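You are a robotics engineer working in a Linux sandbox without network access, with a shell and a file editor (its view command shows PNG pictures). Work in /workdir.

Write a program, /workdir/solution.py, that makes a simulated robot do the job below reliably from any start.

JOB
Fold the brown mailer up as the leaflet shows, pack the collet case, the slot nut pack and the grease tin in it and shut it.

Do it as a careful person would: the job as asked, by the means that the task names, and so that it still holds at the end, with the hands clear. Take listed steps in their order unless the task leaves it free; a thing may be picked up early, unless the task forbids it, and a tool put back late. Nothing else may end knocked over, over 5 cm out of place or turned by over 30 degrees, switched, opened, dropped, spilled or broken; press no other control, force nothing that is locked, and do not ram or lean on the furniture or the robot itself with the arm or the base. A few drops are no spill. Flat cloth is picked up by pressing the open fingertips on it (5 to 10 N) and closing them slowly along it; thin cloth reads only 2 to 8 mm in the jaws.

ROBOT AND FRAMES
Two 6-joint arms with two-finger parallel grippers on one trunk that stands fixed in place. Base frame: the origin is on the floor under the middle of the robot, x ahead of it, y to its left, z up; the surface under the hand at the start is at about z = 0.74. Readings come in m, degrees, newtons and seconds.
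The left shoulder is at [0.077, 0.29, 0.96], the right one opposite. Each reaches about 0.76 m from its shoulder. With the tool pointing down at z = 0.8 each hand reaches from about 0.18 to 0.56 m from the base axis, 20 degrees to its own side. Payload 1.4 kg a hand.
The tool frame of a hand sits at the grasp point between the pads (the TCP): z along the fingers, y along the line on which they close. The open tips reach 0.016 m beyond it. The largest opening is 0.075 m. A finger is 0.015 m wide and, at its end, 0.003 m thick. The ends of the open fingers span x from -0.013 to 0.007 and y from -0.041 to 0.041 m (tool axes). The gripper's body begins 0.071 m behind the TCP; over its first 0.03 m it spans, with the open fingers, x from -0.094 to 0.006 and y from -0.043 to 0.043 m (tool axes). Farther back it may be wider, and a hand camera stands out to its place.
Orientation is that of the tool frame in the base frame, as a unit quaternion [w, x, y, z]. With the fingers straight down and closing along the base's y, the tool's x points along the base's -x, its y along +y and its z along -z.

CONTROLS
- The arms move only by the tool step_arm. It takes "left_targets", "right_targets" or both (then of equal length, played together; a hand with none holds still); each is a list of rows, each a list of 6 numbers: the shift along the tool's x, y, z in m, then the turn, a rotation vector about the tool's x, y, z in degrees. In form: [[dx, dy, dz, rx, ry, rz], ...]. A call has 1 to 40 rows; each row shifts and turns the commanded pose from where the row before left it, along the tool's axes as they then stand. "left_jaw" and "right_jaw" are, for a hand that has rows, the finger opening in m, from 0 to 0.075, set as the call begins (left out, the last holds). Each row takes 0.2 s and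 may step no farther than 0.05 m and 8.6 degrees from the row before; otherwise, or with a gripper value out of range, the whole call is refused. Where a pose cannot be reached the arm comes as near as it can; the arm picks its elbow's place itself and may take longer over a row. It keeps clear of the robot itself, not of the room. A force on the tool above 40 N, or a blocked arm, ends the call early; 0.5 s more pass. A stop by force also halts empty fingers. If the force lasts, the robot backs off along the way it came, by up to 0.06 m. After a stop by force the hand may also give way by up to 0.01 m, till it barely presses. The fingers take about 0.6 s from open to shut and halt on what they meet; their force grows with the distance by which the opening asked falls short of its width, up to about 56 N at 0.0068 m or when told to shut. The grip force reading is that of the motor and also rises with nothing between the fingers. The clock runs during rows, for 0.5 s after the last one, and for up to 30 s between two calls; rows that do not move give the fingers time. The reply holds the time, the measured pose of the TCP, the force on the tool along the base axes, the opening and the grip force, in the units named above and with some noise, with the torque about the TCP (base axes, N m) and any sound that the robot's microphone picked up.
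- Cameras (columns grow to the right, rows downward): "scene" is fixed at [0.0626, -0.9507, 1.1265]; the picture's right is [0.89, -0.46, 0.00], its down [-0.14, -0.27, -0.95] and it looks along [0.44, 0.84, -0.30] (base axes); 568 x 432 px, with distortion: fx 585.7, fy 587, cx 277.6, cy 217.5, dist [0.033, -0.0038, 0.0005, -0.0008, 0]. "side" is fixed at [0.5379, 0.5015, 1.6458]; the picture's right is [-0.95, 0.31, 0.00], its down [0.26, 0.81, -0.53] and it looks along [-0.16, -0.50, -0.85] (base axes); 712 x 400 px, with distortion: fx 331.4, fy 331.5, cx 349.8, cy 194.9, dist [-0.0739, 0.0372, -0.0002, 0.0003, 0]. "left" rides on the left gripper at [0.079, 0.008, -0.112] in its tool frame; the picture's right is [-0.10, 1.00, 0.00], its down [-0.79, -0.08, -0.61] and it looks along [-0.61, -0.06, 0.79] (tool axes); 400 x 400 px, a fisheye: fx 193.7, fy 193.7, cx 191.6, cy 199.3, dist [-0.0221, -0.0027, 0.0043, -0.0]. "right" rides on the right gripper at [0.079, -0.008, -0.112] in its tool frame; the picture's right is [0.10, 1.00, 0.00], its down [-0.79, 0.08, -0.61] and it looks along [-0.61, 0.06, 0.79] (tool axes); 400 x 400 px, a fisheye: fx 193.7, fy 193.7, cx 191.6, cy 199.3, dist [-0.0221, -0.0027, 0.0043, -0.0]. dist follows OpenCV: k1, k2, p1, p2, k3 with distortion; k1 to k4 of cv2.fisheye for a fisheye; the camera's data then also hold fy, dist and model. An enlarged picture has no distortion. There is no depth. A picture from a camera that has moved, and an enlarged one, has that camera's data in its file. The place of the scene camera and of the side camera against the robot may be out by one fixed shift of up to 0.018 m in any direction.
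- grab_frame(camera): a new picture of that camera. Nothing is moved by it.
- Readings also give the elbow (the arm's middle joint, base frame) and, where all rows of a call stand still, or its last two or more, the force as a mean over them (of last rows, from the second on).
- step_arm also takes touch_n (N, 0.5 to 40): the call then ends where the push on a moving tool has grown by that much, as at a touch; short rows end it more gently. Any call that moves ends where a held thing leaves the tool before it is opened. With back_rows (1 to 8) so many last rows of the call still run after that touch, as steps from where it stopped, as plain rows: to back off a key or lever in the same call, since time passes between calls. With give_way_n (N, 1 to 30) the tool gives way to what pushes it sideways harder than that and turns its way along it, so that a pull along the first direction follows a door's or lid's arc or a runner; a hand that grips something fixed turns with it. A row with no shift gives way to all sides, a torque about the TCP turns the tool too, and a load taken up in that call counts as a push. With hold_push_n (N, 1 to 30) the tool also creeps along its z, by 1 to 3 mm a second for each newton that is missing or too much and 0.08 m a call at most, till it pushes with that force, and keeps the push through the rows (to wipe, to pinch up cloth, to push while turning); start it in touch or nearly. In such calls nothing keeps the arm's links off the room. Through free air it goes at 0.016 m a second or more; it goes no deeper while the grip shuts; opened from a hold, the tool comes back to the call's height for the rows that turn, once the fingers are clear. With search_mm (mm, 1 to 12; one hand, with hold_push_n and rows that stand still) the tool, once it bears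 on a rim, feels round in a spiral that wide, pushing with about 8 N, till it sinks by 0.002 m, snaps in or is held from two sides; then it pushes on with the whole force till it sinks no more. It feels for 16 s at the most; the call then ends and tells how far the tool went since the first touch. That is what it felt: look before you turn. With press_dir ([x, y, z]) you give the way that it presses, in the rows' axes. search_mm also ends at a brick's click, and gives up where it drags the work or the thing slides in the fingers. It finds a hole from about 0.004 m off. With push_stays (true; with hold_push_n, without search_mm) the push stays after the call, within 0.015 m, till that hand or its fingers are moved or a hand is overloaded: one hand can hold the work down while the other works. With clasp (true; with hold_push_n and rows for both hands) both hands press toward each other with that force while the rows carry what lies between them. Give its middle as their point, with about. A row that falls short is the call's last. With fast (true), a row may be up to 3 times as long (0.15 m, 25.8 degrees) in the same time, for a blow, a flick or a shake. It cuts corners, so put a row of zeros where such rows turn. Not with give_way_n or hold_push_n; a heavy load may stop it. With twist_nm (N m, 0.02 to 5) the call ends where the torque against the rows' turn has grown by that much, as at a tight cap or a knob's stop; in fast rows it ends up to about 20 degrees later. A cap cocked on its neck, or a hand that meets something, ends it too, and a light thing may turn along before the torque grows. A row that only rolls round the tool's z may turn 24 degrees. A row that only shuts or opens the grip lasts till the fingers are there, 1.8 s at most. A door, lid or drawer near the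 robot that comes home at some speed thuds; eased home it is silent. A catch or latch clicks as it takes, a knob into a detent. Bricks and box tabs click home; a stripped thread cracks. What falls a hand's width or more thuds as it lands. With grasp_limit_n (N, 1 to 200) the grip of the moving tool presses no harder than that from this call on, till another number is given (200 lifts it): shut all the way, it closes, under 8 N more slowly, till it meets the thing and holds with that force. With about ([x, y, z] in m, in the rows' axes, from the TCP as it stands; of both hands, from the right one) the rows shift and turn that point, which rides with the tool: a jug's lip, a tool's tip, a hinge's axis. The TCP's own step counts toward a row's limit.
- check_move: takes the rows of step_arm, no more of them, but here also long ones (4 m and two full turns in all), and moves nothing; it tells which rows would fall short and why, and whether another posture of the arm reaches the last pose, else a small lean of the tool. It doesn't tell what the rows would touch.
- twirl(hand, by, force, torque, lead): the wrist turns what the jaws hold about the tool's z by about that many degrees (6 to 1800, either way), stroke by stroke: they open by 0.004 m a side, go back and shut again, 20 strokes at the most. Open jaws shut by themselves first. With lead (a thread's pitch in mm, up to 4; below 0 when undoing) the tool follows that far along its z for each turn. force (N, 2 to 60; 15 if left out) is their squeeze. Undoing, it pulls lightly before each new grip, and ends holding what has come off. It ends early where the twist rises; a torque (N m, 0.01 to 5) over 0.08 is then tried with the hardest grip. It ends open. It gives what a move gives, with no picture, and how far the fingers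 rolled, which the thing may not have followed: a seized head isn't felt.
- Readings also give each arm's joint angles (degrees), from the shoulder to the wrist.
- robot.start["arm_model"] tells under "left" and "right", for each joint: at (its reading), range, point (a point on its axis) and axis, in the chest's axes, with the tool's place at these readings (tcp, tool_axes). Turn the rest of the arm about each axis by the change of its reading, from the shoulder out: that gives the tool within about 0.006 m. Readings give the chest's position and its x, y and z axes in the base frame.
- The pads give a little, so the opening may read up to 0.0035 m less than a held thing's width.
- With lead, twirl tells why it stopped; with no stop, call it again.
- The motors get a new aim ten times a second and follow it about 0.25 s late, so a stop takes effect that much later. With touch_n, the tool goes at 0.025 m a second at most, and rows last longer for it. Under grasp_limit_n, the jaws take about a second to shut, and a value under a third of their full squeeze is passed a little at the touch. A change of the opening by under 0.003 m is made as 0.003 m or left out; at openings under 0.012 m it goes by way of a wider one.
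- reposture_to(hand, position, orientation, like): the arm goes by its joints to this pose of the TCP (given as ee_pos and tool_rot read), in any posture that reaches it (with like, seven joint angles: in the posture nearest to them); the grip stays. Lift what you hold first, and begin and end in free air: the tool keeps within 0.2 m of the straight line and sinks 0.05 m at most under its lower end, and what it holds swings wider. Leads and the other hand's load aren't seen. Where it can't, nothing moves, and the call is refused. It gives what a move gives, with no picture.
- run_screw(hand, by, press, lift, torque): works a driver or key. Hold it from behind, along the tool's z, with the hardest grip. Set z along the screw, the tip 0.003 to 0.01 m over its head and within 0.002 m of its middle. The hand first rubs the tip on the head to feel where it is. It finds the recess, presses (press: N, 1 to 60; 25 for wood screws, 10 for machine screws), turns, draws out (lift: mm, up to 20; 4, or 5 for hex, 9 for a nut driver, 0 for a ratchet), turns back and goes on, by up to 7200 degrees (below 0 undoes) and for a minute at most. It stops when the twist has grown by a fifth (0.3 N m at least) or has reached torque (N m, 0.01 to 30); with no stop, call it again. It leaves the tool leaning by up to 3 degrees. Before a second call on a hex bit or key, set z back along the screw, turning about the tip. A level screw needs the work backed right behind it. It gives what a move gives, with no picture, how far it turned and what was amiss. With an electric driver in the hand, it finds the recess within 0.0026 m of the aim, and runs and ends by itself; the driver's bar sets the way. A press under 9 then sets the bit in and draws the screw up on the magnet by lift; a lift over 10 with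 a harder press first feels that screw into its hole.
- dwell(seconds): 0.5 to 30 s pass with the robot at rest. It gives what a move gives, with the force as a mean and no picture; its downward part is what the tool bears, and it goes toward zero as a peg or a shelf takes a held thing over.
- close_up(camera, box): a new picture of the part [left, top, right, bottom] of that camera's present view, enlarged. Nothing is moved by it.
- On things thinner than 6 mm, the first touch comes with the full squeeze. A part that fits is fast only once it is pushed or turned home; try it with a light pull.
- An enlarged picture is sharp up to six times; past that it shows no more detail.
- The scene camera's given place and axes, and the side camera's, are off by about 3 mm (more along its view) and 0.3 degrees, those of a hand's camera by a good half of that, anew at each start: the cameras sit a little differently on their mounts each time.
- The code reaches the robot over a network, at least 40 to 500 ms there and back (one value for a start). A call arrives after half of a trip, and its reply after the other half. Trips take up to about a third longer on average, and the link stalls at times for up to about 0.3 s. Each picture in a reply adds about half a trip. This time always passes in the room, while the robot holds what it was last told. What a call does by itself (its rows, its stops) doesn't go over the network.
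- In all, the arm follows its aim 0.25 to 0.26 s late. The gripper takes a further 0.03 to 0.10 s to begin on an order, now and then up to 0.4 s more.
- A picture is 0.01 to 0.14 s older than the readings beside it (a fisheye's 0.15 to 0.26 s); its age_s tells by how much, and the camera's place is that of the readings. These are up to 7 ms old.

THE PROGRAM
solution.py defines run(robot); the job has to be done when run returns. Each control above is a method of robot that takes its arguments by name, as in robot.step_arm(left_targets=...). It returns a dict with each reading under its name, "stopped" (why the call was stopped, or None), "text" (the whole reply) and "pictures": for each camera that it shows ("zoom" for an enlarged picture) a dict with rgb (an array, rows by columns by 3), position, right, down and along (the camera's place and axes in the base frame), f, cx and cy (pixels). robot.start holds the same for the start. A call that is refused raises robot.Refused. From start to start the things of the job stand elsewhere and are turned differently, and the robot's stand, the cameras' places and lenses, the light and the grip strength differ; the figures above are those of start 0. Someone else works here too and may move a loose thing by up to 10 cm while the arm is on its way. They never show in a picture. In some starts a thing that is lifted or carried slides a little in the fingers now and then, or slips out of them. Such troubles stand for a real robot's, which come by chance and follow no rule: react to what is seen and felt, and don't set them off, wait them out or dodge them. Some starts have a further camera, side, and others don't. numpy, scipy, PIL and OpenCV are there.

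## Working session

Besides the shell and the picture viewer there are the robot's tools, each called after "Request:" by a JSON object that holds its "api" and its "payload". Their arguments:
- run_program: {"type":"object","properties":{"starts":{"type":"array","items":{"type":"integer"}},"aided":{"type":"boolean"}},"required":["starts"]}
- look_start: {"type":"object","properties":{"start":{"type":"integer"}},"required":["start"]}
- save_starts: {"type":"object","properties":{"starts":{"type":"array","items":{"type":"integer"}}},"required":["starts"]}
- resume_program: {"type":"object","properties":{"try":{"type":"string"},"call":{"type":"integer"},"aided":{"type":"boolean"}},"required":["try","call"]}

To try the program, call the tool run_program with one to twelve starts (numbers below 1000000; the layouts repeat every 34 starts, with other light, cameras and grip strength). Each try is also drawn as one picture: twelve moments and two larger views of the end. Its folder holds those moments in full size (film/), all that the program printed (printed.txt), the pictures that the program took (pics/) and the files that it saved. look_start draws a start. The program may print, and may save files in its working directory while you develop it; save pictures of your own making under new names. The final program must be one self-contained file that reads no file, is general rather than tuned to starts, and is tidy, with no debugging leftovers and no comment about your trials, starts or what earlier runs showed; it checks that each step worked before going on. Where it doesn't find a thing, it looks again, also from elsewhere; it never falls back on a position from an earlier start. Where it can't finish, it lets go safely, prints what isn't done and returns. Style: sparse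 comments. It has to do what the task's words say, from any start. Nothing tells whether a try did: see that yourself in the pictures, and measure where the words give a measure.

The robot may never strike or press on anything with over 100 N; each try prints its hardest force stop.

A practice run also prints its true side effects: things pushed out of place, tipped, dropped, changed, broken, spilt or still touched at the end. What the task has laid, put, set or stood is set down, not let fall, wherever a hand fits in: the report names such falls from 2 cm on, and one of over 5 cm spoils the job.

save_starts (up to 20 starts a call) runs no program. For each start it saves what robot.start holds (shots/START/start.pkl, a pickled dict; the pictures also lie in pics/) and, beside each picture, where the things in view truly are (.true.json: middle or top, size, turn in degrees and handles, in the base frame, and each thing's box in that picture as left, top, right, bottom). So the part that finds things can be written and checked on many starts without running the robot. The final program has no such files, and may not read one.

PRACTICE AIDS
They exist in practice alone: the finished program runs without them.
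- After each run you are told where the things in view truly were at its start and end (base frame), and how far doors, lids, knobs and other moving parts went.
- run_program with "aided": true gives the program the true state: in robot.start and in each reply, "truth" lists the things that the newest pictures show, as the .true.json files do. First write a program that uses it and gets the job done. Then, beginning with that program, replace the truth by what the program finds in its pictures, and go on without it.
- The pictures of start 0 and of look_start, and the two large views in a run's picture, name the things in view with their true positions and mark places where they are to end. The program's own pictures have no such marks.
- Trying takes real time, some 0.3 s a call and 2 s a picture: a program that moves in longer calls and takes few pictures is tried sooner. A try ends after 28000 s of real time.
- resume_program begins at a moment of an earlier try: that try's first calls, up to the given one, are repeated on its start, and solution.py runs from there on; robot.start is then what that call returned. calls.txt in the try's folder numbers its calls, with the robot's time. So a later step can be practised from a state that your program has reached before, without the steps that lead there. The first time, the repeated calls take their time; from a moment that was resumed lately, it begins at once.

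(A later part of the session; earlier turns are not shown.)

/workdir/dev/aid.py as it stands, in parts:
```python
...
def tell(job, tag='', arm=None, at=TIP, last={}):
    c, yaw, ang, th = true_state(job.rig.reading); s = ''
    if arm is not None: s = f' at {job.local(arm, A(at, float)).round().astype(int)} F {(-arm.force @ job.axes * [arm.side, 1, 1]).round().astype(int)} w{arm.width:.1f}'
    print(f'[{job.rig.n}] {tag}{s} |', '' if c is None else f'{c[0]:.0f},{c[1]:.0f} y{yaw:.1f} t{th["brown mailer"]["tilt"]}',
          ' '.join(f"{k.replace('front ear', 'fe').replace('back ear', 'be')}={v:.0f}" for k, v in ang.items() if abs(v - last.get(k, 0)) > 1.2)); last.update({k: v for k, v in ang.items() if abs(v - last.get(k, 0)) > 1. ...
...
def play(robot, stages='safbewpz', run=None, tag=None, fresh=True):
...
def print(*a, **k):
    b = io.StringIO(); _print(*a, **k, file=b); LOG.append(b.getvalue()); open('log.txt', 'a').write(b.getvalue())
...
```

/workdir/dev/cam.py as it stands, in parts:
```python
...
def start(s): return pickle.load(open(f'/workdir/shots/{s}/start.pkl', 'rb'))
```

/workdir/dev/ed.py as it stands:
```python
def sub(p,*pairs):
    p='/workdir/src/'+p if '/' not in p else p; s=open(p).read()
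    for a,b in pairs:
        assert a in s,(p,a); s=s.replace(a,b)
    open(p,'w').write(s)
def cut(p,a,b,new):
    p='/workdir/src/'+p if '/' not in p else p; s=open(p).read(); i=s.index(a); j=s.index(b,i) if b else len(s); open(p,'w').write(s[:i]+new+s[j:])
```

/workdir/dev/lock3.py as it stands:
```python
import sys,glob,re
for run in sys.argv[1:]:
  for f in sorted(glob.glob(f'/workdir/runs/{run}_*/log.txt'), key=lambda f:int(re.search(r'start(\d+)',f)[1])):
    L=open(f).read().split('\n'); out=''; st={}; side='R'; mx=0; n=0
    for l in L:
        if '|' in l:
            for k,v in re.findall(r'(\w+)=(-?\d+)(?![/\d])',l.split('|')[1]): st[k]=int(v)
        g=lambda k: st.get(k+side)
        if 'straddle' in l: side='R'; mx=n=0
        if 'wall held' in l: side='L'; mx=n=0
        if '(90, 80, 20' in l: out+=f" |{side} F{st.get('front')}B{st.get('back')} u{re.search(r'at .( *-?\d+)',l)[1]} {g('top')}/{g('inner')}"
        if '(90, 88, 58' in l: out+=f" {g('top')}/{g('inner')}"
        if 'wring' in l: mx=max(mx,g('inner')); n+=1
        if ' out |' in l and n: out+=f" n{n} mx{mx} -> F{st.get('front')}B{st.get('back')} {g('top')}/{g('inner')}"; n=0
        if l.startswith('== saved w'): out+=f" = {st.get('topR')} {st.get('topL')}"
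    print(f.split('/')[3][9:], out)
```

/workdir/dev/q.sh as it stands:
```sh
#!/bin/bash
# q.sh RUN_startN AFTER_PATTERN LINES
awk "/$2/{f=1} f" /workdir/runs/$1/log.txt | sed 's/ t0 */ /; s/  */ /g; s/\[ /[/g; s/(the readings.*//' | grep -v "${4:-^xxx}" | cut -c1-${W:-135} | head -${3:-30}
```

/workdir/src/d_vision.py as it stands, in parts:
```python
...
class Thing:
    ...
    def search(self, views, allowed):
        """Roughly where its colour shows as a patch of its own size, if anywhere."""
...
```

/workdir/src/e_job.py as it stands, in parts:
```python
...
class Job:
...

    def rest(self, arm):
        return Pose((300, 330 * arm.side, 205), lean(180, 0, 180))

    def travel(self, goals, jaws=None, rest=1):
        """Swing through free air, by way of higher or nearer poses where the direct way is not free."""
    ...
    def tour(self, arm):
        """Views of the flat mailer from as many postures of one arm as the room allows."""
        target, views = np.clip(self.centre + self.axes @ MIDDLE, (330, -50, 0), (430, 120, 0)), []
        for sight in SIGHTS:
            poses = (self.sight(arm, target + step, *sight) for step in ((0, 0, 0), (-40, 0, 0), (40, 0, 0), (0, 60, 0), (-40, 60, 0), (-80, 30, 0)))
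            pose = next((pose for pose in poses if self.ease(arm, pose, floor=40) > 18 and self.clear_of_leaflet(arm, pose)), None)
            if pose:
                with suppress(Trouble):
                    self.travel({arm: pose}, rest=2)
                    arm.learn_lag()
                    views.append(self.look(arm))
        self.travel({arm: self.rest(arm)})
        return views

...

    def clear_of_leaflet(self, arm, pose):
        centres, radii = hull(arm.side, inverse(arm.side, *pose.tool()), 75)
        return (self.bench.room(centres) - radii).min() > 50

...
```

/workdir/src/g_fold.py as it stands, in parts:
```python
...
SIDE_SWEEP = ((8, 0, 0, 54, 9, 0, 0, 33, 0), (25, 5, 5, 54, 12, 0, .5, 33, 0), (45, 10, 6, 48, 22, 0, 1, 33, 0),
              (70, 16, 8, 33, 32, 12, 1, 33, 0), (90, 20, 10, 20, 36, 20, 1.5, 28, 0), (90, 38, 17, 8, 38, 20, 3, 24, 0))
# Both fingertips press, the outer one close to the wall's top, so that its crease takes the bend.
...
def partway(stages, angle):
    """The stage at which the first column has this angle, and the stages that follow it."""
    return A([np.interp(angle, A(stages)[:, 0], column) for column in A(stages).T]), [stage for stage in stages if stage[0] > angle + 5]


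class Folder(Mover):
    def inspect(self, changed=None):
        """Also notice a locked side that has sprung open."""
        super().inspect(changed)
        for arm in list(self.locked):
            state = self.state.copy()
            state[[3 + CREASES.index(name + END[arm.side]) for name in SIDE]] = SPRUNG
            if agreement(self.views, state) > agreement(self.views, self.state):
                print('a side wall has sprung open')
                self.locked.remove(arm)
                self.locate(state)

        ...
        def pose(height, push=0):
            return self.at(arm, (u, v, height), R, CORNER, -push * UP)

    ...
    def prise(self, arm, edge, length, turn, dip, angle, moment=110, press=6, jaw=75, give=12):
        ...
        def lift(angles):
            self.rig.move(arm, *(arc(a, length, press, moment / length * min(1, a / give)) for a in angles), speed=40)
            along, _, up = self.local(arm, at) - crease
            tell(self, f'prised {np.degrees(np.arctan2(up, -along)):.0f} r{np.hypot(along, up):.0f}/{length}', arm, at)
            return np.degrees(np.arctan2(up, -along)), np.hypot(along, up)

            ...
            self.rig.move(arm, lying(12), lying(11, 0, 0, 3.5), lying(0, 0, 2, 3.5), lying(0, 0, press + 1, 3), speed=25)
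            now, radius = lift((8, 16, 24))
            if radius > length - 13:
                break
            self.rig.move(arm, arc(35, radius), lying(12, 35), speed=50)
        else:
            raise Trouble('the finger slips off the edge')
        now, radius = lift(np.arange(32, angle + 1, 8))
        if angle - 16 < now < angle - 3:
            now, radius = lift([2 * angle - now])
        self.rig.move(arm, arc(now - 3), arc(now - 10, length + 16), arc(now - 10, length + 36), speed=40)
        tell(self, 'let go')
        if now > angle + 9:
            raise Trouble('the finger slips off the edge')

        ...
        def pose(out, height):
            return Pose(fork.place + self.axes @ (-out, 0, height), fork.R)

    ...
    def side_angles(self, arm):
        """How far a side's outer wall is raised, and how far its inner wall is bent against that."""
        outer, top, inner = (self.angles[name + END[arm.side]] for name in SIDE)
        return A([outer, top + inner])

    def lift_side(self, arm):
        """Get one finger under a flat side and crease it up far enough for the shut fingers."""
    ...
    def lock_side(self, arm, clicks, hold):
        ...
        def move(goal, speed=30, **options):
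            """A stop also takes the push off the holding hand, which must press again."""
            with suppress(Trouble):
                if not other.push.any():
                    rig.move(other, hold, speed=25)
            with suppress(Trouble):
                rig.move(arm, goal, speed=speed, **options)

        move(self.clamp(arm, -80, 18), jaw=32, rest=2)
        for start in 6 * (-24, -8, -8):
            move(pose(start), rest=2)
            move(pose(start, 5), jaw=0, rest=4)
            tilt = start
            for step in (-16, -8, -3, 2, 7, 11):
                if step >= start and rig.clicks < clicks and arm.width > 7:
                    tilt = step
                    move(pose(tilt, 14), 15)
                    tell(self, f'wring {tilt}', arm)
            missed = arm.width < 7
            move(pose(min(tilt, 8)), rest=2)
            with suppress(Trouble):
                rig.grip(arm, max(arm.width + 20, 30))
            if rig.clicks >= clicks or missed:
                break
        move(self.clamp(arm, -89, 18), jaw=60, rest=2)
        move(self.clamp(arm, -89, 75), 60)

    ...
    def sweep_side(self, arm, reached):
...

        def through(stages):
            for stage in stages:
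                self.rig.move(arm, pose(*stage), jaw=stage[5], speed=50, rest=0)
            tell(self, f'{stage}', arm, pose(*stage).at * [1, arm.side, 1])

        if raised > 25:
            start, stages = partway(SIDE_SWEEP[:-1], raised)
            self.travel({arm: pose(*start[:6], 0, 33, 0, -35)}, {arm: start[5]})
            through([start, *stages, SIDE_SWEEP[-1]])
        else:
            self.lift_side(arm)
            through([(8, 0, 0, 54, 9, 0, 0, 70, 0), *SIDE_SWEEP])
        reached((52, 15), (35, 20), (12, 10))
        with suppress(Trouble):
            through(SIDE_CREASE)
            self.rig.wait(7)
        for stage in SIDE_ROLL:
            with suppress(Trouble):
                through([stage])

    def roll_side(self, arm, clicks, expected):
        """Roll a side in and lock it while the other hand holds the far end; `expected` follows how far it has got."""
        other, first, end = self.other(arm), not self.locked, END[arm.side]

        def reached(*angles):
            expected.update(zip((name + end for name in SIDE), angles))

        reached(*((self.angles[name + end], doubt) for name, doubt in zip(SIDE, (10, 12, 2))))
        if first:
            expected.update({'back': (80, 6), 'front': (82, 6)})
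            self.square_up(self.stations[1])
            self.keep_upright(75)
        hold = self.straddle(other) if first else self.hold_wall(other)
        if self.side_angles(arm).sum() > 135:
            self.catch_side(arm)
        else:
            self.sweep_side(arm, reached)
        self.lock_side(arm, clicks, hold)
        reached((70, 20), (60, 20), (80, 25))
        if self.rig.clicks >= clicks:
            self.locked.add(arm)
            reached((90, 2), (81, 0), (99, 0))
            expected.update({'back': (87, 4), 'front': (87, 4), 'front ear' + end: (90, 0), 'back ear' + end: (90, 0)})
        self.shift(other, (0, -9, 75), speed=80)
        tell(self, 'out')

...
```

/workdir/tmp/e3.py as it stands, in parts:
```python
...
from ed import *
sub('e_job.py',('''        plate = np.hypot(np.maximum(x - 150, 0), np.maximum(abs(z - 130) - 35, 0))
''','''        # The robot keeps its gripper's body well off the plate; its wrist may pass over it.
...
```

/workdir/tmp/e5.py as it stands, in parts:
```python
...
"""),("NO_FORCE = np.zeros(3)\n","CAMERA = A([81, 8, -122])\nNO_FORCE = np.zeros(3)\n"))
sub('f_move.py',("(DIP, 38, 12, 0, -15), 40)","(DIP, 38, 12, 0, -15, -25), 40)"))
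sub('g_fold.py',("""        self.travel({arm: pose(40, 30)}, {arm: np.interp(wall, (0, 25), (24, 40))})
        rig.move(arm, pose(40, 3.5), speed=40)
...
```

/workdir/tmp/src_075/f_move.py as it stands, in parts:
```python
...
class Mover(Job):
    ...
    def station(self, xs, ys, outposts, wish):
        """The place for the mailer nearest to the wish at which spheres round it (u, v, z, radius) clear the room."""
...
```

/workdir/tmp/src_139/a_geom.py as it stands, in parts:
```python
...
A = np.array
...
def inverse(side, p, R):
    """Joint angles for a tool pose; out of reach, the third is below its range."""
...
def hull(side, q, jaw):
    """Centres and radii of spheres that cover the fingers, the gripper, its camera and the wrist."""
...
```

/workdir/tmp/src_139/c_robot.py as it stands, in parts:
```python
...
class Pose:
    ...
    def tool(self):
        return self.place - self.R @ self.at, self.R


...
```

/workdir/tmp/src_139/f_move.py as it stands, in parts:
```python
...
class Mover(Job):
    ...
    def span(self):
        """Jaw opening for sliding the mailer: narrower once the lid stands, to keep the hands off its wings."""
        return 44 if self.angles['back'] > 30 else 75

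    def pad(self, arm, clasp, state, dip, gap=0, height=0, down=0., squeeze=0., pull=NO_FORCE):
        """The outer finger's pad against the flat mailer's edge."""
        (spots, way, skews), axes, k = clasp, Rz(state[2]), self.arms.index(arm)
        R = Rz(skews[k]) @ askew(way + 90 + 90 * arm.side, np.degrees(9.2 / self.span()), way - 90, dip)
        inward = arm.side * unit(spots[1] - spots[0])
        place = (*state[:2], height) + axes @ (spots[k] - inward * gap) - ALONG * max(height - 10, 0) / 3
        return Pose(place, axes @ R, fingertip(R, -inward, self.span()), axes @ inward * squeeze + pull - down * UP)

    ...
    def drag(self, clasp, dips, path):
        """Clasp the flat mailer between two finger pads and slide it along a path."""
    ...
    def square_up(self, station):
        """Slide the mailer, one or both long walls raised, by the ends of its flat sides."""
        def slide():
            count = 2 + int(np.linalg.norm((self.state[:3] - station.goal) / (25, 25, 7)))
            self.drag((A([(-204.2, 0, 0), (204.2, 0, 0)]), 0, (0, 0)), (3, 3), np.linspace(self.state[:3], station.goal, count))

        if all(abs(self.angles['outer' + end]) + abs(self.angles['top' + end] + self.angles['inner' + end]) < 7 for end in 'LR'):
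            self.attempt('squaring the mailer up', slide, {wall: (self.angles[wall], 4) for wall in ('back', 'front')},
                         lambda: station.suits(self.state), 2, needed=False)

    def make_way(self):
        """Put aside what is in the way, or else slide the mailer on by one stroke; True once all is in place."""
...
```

```bash
cd /workdir; cat > dev/near.py <<'E'
import sys,glob,re
for f in sorted(glob.glob(f'/workdir/runs/{sys.argv[1]}_*/log.txt'), key=lambda f:int(re.search(r'start(\d+)',f)[1])):
    st='s'; m={}; nxt=dict(zip('safbewpz','afbewpz-'))
    for l in open(f):
        k=re.match(r'== saved (\w)',l)
        if k: st=nxt[k[1]]
        k=re.search(r'\[(\d+)\] near (\w)\w+ sphere (\d+) (-?\d+)',l)
        if k:
            key=st+':'+k[2]+k[3]; m[key]=min(m.get(key,(99,0)),(int(k[4]),int(k[1])))
    n=int(re.search(r'start(\d+)',f)[1]); print(n, f'({n%34})', *(f'{k} {v[0]}@{v[1]}' for k,v in m.items() if v[0]<3))
E
python3 dev/near.py 139
```

```text
205 (1) b:l13 -23@104
206 (2) b:l13 -14@88 e:l13 -8@200
208 (4) b:l13 -17@224
209 (5)
210 (6) b:l13 -11@119
211 (7) b:l13 -16@148 z:r13 0@478
212 (8) b:l13 -26@187 e:r8 -55@292 e:r13 -23@275 e:r9 -21@482
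226 (22) z:r13 -2@526
227 (23)
229 (25) b:l13 -10@87 e:l13 -44@169
232 (28)
235 (31)
```

```bash
cd /workdir; python3 - <<'E'
import sys; sys.path.insert(0,'dev')
from ed import *
sub('e_job.py',("self.clear_of_leaflet(arm, pose))","self.room(arm, pose) > 50)"))
cut('e_job.py','    def clear_of_leaflet','    def inspect','')
sub('e_job.py',("    def rest(self, arm):",'''    def room(self, arm, pose, jaw=75):
        centres, radii = hull(arm.side, inverse(arm.side, *pose.tool()), jaw)
        return (self.bench.room(centres) - radii).min()

    def rest(self, arm):'''))
cut('f_move.py','        def slide():','        if all(abs(self.angles[\'outer\'','''        def slide():
            def room(arm, dip):
                return min(15, *(self.room(arm, self.pad(arm, clasp, state, dip, 12, height), self.span()) for state in path for height in (0, 45)))

            clasp = A([(-204.2, 0, 0), (204.2, 0, 0)]), 0, (0, 0)
            path = np.linspace(self.state[:3], station.goal, 2 + int(np.linalg.norm((self.state[:3] - station.goal) / (25, 25, 7))))
            self.drag(clasp, [max((3, 14, 26, 36), key=lambda dip: room(arm, dip)) for arm in self.arms], path)

''')
sub('g_fold.py',("""        if angle - 16 < now < angle - 3:
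            now, radius = lift([2 * angle - now])""","""        if now < angle - 3:
            now, radius = lift([min(2 * angle - now, angle + 16)])"""))
E
cat > dev/x1.py <<'E'
def run(robot): play(robot, 'ewpz', '139_start212', 'b')
E
dev/b.sh dev/x1.py
```

```text
ok
```

Request:
{"api": "resume_program", "payload": {"try": "139_start212", "call": 209, "aided": true}}

```text
start 212: the program ran to its end; ended at 1555 s after 497 calls; force stops 2, the hardest at 45 N; side effects: mailer left front ear is still touched; mailer right roll is still touched; picture: runs/146_start212/film.png
truly, at the start (base frame, m): brown mailer middle [0.318, 0.165, 0.741], turned 171.0 degrees; collet case middle [0.482, 0.022, 0.75], turned -100.0 degrees; brown mailer inside top [0.318, 0.161, 0.743], turned 171.0 degrees; slot nut pack middle [0.362, -0.258, 0.751], turned 118.0 degrees; grease tin middle [0.405, 0.39, 0.749], turned -63.0 degrees; brown mailer lid middle [0.294, 0.007, 0.741], turned to -0.0 degrees (shut 90.0, open 0.0); brown mailer tuck flap middle [0.282, -0.067, 0.741], turned to -0.0 degrees (shut 90.0, open 0.0); brown mailer right lid wing middle [0.194, 0.022, 0.741], turned to 0.0 degrees (shut 90.0, open 0.0); brown mailer back wall middle [0.306, 0.085, 0.741], turned to -0.0 degrees (shut 90.0, open 0.0); brown mailer left lid wing middle [0.394, -0.009, 0.741], turned to 0.0 degrees (shut 90.0, open 0.0); brown mailer front wall middle [0.33, 0.244, 0.741], turned to 0.0 degrees (shut 90.0, open 0.0); brown mailer right back ear middle [0.194, 0.104, 0.741], turned to 0.0 degrees (shut 90.0, open 0.0); brown mailer right front ear middle [0.218, 0.261, 0.741], turned to -0.0 degrees (shut 90.0, open 0.0); brown mailer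 left back ear middle [0.418, 0.069, 0.741], turned to 0.0 degrees (shut 90.0, open 0.0); brown mailer right outer wall middle [0.2, 0.183, 0.741], turned to -0.0 degrees (shut 90.0, open 0.0); brown mailer left front ear middle [0.442, 0.226, 0.741], turned to -0.0 degrees (shut 90.0, open 0.0)
truly, at the end (base frame, m): brown mailer middle [0.356, 0.088, 0.741], turned -82.0 degrees; collet case middle [0.257, -0.348, 0.75], turned -109.0 degrees; brown mailer inside top [0.36, 0.089, 0.743], turned -82.0 degrees; slot nut pack middle [0.362, -0.258, 0.751], turned 118.0 degrees; grease tin middle [0.473, 0.453, 0.749], turned -63.0 degrees; brown mailer right wall top middle [0.369, 0.0, 0.794], turned to 94.5 degrees (shut 90.0, open 0.0); brown mailer left front ear middle [0.312, 0.169, 0.767], turned to 98.7 degrees (shut 90.0, open 0.0); brown mailer right outer wall middle [0.369, -0.004, 0.768], turned to 90.2 degrees (shut 90.0, open 0.0); brown mailer right inner wall middle [0.368, 0.003, 0.768], turned to 84.7 degrees (shut 90.0, open 0.0); brown mailer left back ear middle [0.374, 0.186, 0.767], turned to 78.7 degrees (shut 90.0, open 0.0); brown mailer left outer wall middle [0.339, 0.206, 0.748], turned to 13.4 degrees (shut 90.0, open 0.0); brown mailer right front ear middle [0.338, -0.005, 0.767], turned to 89.7 degrees (shut 90.0, open 0.0); brown mailer left inner wall middle [0.334, 0.236, 0.784], turned to 53.5 degrees (shut 90.0, open 0.0); brown mailer left wall top middle [0.335, 0.234, 0.756], turned to 25.4 degrees (shut 90.0, open 0.0); brown mailer right lid wing middle [0.427, -0.004, 0.848], turned to 0.5 degrees (shut 90.0, open 0.0); brown mailer front wall middle [0.302, 0.08, 0.768], turned to 88.1 degrees (shut 90.0, open 0.0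)
truly, parts that move: brown mailer lid turns from 90 (shut) to 0 (open) degrees: -0 at the start, -0.8 to 9.3 on the way, -0.5 at the end; brown mailer tuck flap turns from 90 (shut) to 0 (open) degrees: -0 at the start, -0 to 0.3 on the way, 0.1 at the end; brown mailer right lid wing turns from 90 (shut) to 0 (open) degrees: 0 at the start, 0 to 0.9 on the way, 0.5 at the end; brown mailer back wall turns from 90 (shut) to 0 (open) degrees: -0 at the start, -0.1 to 88.6 on the way, 88.6 at the end; brown mailer left lid wing turns from 90 (shut) to 0 (open) degrees: 0 at the start, -5.8 to 37.2 on the way, 15.7 at the end; brown mailer front wall turns from 90 (shut) to 0 (open) degrees: 0 at the start, 0 to 139.5 on the way, 88.1 at the end; brown mailer right back ear turns from 90 (shut) to 0 (open) degrees: 0 at the start, -1.3 to 133 on the way, 89.7 at the end; brown mailer right front ear turns from 90 (shut) to 0 (open) degrees: -0 at the start, -10 to 143.1 on the way, 89.7 at the end
[703] (90, 88, 58, 0, 36, 56, 3, 42, 1) at [-74 -11  15] F [-1  1 -1] w55.9 | 357,84 y-79.4 t0 outerL=9 topL=26 innerL=55
  [706] text: left hand short: row 6 (row 6: the arm would meet the robot's body; short by 0.004 m and 1.0 degrees)
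too many stops
```

```bash
cd /workdir; r=$(ls runs | tail -1); python3 dev/near.py ${r%_*}; python3 dev/lock3.py ${r%_*};  python3 dev/sum.py ${r%_*} | cut -c1-900; dev/q.sh $r 'seen' 14
```

```text
212 (8) w:r8 -3@318
212  79/66 n5 mx102 -> F88B88 80/100 59/59 n96 mx108 -> F91B87 32/49 59/81 n1 mx91 -> F91B88 34/62 26/55
start212 lid=-1 tuck=None e304 <[507] left 40 N> <looking at the mailer: the left hand is not where it was sent> <rolling a side wall in: a pose is out of reach> <rolling a side wall in: a pose is out of reach> <[672] left 45 N> <rolling a side wall in: (left hand): the force on the tool passed its limit at 45 N (> <too many stops>
[216] seen [380.2 57.5 -89.9] err [4.2 -2.5 -0.4] 
[220] span -6 z 0.2 0.1 | 377,62 y-89.8 front=83 back=80 lid=2 feL=3 beL=-1 beR=-1
[221] span -7 z -0.1 0.0 | 376,78 y-89.8 
[225] drag [[-204, 0], [204, 0]] [3, 26] [380.2 57.5 -89.9] -> [368. 135. -90.] | 368,138 y-89.4 back=78
[228] seen [372.3 134.5 -89.6] err [4.3 -3.5 -0.1] 
[232] hold -24 3 11 at [-28 1 -2] F [0 0 -10] w0.0 | 368,138 y-89.3 
[235] ear at [-65 30 20] F [1 1 -1] w0.0 | 368,138 y-89.5 back=75 beL=133
[237] out | 368,138 y-89.4 beL=79
[241] ear at [-64 -35 15] F [1 -2 1] w0.0 | 368,138 y-89.4 front=78 feL=150
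[243] out | 368,138 y-89.4 feL=90
[248] seen [372.6 134.8 -89.7] err [3.6 -3.2 -0.6] feL=90/81
[252] hold -24 3 11 at [-26 2 1] F [0 1 -12] w0.0 | 369,138 y-89.2 
[255] ear at [-66 32 21] F [1 1 0] w0.0 | 369,138 y-89.5 beR=132
[257] out | 369,138 y-89.5 beR=78
```

```bash
cd /workdir; W=150 dev/q.sh 146_start212 'wall held' 48 'wring -[38]\|wring [27]'
```

```text
[370] wall held at [-86 0 54] F [1 0 -14] w0.0 | 368,139 y-86.3 topR=83 innerR=96
[374] prised 22 r52/54 at [-199 -1 20] F [6 0 0] w52.5 | 368,139 y-86.1 outerL=4 topL=8 innerL=7 topR=88 innerR=92
[375] prised 50 r53/54 at [-184 -1 41] F [6 0 -3] w52.4 | 368,139 y-86.1 outerL=-0 topL=25 innerL=23
[376] prised 55 r53/54 at [-180 0 44] F [7 0 -3] w52.4 | 368,139 y-86.1 innerL=28
[377] let go | 368,139 y-86.1 topL=8 innerL=9 topR=89
[380] under at [-190 -4 4] F [1 -1 2] w32.0 | 368,139 y-86.1 
[381] scooped | 368,139 y-86.2 outerL=16 topR=94 innerR=86
[388] (90, 38, 17, 8, 38, 20, 3, 24, 0) at [-72 -3 76] F [3 0 -3] w19.7 | 368,139 y-86.3 beL=90 outerL=90 topL=33 innerL=25
[390] (90, 88, 10, -6, 32, 20, 12, 26, 2) at [-61 -6 53] F [-1 2 -12] w19.9 | 368,139 y-86.3 topL=99 innerL=16
[392] (90, 64, 17, -6, 34, 20, 2, 26, 1.8) at [-57 -4 64] F [0 -1 -1] w19.9 | 368,139 y-86.2 beL=89 outerL=83 topL=78 innerL=14
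[393] (90, 64, 17, -6, 36, 40, 2, 23, 1.6) at [-57 -5 63] F [0 -2 0] w39.9 | 368,139 y-86.3 outerL=75 topL=85 innerL=16
[394] (90, 72, 20, 0, 38, 60, 3, 22, 1.6) at [-58 -6 58] F [-1 -1 0] w59.8 | 368,139 y-86.3 beL=87 outerL=70 topL=91 innerL=18
[395] (90, 86, 42, 0, 38, 60, 3.5, 34, 1.5) at [-52 -2 40] F [-1 1 -5] w60.0 | 368,139 y-86.2 front=92 feL=110 beL=89 outerL=84 topL=48 innerL=76
[396] (90, 88, 58, 0, 36, 56, 3, 42, 1) at [-56 6 29] F [-1 -1 -2] w56.1 | 368,139 y-86.3 feL=97 beL=87 outerL=71 topL=59 innerL=59
 [400] text: left hand short: row 5 (row 5: the arm would meet the robot's body; short by 0.004 m and 2.0 degrees)
[400] wring -16 at [-97 8 24] F [5 4 -16] w49.5 | 368,139 y-86.3 feL=113 beL=107 outerL=52 topL=14 innerL=108
[405] wring 11 at [-84 6 24] F [14 7 -22] w50.0 | 368,138 y-86.4 outerL=77 innerL=106
[414] wring 11 at [-111 -2 13] F [4 -6 -4] w45.1 | 364,138 y-84.1 outerL=49
[423] wring 11 at [-109 -7 11] F [3 -6 -6] w45.1 | 361,139 y-82.8 t1 outerL=52
[428] wring -16 at [-101 -4 8] F [0 -1 -7] w48.6 | 362,138 y-83.2 outerL=43 topL=27 innerL=85
[433] wring 11 at [-102 -7 10] F [4 -5 -10] w48.5 | 360,139 y-82.5 t1 beL=88 outerL=60 topL=22 innerL=94
[442] wring 11 at [-111 -5 12] F [4 -4 -6] w43.5 | 360,138 y-83.0 outerL=51 innerL=66
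[451] wring 11 at [-109 -6 11] F [4 -5 -3] w46.7 | 359,137 y-82.8 outerL=50
[456] wring -16 at [-102 -3 9] F [-1 -1 1] w51.0 | 360,137 y-83.1 t1 outerL=40 topL=30 innerL=88
[461] wring 11 at [-101 -6 9] F [3 -5 -8] w50.8 | 358,137 y-81.9 outerL=60 topL=26 innerL=94
[470] wring 11 at [-112 -8 11] F [8 -2 -4] w46.9 | 355,137 y-80.5 back=85 lid=-9 beL=81 outerL=46 innerL=73
[479] wring 11 at [-111 -3 19] F [21 4 -22] w38.9 | 355,135 y-79.9 back=84 outerL=53 topL=44 innerL=45 topR=90 innerR=89
[484] wring -16 at [-105 -5 8] F [-1 -2 -7] w49.3 | 354,135 y-79.2 back=87 beL=81 outerL=37 topL=33 innerL=76 topR=94 innerR=87
[489] wring 11 at [-109 -8 10] F [4 -4 -5] w47.9 | 351,136 y-77.9 back=85 lid=-11 outerL=50 topL=41 innerL=75
[498] wring 11 at [-108 -3 19] F [24 4 -25] w37.7 | 352,133 y-79.3 outerL=56 topL=38 innerL=46 beR=90 topR=89 innerR=90
 [507] stopped: stopped in row 3 (left hand): the force on the tool passed its limit at 40 N 
[507] wring 11 at [-99 10 30] F [1 0 -6] w33.5 | 362,126 y-77.5 t1 wingL=36 topR=88 innerR=91
 [513] text: left hand short: row 4 (row 4: the arm would meet the robot's body; short by 0.009 m and 3.0 degrees)
[513] wring -16 at [-95 -8 16] F [2 -1 -15] w38.4 | 362,126 y-77.1 back=87 lid=-2 feL=86 beL=82 outerL=44 topL=22 innerL=49 topR=92 innerR=88
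 [514] text: left hand short: row 14 (row 14: the arm would meet the robot's body; short by 0.003 m and 1.0 degrees)
[518] wring 11 at [-101 -5 19] F [5 3 -18] w36.7 | 362,126 y-76.9 front=91 lid=-4 feL=88 wingL=18 outerL=49 topL=49 innerL=33
[527] wring 11 at [-100 4 23] F [5 1 -16] w35.4 | 362,126 y-77.0 lid=-5 wingL=23 topL=45
[536] wring 11 at [-101 7 26] F [7 6 -21] w34.5 | 362,126 y-76.9 lid=-4 wingL=24 topL=35
[541] wring -16 at [-96 5 29] F [3 7 -20] w34.7 | 362,126 y-76.8 lid=-2 wingL=10 outerL=54 topL=12 innerL=35
[546] wring 11 at [-101 7 23] F [5 -4 -12] w35.4 | 362,126 y-76.6 lid=-4 wingL=17 topL=41 innerL=37 topR=94
[555] wring 11 at [-100 7 27] F [3 1 -16] w34.3 | 362,127 y-76.6 lid=-5 wingL=22 topL=32 innerL=43
[564] wring 11 at [-101 7 26] F [4 -1 -15] w34.7 | 361,127 y-76.7 lid=-5 wingL=21 topL=38 innerL=37
[570] out | 361,127 y-76.5 lid=-1 wingL=16 outerL=51 topL=32 innerL=49
looking at the mailer: the left hand is not where it was sent
[582] seen [364.9 125.4 -76.7] err [3.9 -1.6 -0.3] beL=84/76 topL=32/59 innerL=49/2 outerR=90/85 topR=94/80 innerR=86/99
[585] wall held at [-86 2 54] F [2 0 -15] w0.0 | 361,127 y-76.3 
[590] (90, 38, 17, 8, 38, 20, 3, 24, 0) at [-68 -9 69] F [1 0 0] w19.6 | 361,127 y-76.5 beL=85 outerL=56 topL=41 innerL=68
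[592] (90, 88, 10, -6, 32, 20, 12, 26, 2) at [-59 -11 54] F [-1 4 -16] w19.7 | 361,127 y-76.5 outerL=61 topL=42 innerL=78
```

```bash
cd /workdir; W=150 dev/q.sh 146_start212 '90, 38' 9;  python3 - <<'E'
import sys; sys.path.insert(0,'dev')
from ed import *
cut('g_fold.py','              (70, 16, 8, 33, 32, 12','SIDE =','''              (70, 16, 8, 33, 32, 12, 1, 33, 0), (90, 20, 10, 20, 36, 22, 1.5, 31, 0))
SIDE_CREASE = ((90, 38, 17, 12, 38, 50, 3, 20, 0), (90, 66, 17, 8, 38, 60, 4.5, 17, 1.4), (90, 82, 22, 4, 38, 60, 6, 18, 1.8),
               (90, 80, 20, 4, 38, 60, 3, 18, 1.8))
# At the first side the ears still stand high under the wall's top, so both fingertips press, the outer one close to it.
SIDE_PRESS = ((90, 38, 17, 8, 38, 20, 3, 24, 0), (90, 66, 17, -6, 36, 20, 4.5, 25, 1.4), (90, 88, 10, -6, 32, 20, 12, 26, 2),
              (90, 80, 22, -6, 34, 20, 3, 26, 2.5), (90, 80, 24, -6, 36, 40, 3, 26, 2.5), (90, 80, 28, 0, 38, 60, 3, 28, 2))
SIDE_ROLL = ((90, 86, 42, 0, 38, 60, 3.5, 34, 1.5), (90, 88, 58, 0, 36, 56, 3, 42, 1))
''')
cut('g_fold.py','        def through(stages):','    def roll_side','''        def through(stages):
            for stage in stages:
                self.rig.move(arm, pose(*stage), jaw=stage[5], speed=50, rest=35 * (stage[6] > 10))
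            tell(self, f'{stage}', arm, pose(*stage).at * [1, arm.side, 1])

        if raised > 25:
            start, stages = partway(SIDE_SWEEP, raised)
            self.travel({arm: pose(*start[:6], 0, 33, 0, -35)}, {arm: start[5]})
            through([start, *stages])
        else:
            self.lift_side(arm)
            through([(8, 0, 0, 54, 9, 0, 0, 70, 0), *SIDE_SWEEP])
        reached((52, 15), (35, 20), (12, 10))
        for stage in (SIDE_CREASE if self.locked else SIDE_PRESS) + SIDE_ROLL:
            with suppress(Trouble):
                through([stage])

''')
sub('g_fold.py',("if self.side_angles(arm).sum() > 135:","if (self.side_angles(arm) > (35, 55)).all():"),
("self.rig.clicks < clicks and arm.width > 7" if 0 else "rig.clicks < clicks and arm.width > 7:","rig.clicks < clicks and 7 < arm.width < 34:"),
("missed = arm.width < 7\n","missed = not 7 < arm.width < 34\n"))
E
grep -h "wring" runs/13[89]_*/log.txt | grep -o " w[0-9]*\." | sort | uniq -c | sort -k2.2n | tr '\n' ' '
```

```text
[330] (90, 38, 17, 8, 38, 20, 3, 24, 0) at [-70 -3 75] F [2 1 -3] w19.7 | 365,137 y-86.2 front=82 back=78 feR=94 beR=93 outerR=91 topR=42 innerR=13
[332] (90, 88, 10, -6, 32, 20, 12, 26, 2) at [-63 -3 54] F [1 1 -12] w19.7 | 365,137 y-86.2 beR=99 topR=73 innerR=23
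[334] (90, 64, 17, -6, 34, 20, 2, 26, 1.8) at [-56 -3 60] F [-1 -2 -1] w19.9 | 365,137 y-86.2 back=81 feR=91 beR=96 innerR=15
[335] (90, 64, 17, -6, 36, 40, 2, 23, 1.6) at [-50 -4 63] F [-1 -1 -1] w39.9 | 365,137 y-86.2 feR=89 beR=89 outerR=88
[336] (90, 72, 20, 0, 38, 60, 3, 22, 1.6) at [-52 -5 58] F [-2 -1 0] w59.8 | 365,137 y-86.2 feR=88 beR=87 outerR=80 topR=83 innerR=18
[337] (90, 86, 42, 0, 38, 60, 3.5, 34, 1.5) at [-49 -3 39] F [0 1 -3] w60.0 | 365,137 y-86.1 feR=89 beR=97 outerR=87 topR=65 innerR=54
[338] (90, 88, 58, 0, 36, 56, 3, 42, 1) at [-58 -3 19] F [-1 0 -1] w56.1 | 365,137 y-86.2 back=82 beR=89 topR=79 innerR=66
[342] wring -16 at [-89 -1 18] F [2 3 -18] w17.3 | 365,136 y-86.2 outerR=89 topR=84 innerR=81
[343] wring -8 at [-89 -1 18] F [4 3 -16] w16.8 | 365,136 y-86.2 innerR=83
      1  w22.       5  w14.       8  w13.       8  w16.       8  w21.       9  w17.      19  w15.      19  w20.      23  w12.      24  w18.      45  w10.      57  w19.      83  w11.      86  w9.     128  w8. 
```

```bash
cd /workdir && ls runs | tail -5 && wc -l src/*.py && cat dev/x1.py && cat dev/b.sh
```

```text
142_start226
143_start226
144_start226
145_start212
146_start212
  153 src/a_geom.py
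   49 src/b_model.py
  227 src/c_robot.py
  330 src/d_vision.py
  207 src/e_job.py
  334 src/f_move.py
  438 src/g_fold.py
   63 src/h_pack.py
  135 src/i_close.py
   18 src/j_main.py
 1954 total
def run(robot): play(robot, 'ewpz', '139_start212', 'b')
#!/bin/bash
cd /workdir; cat src/*.py dev/aid.py "$@" > solution.py; python3 -m py_compile solution.py && echo ok
```

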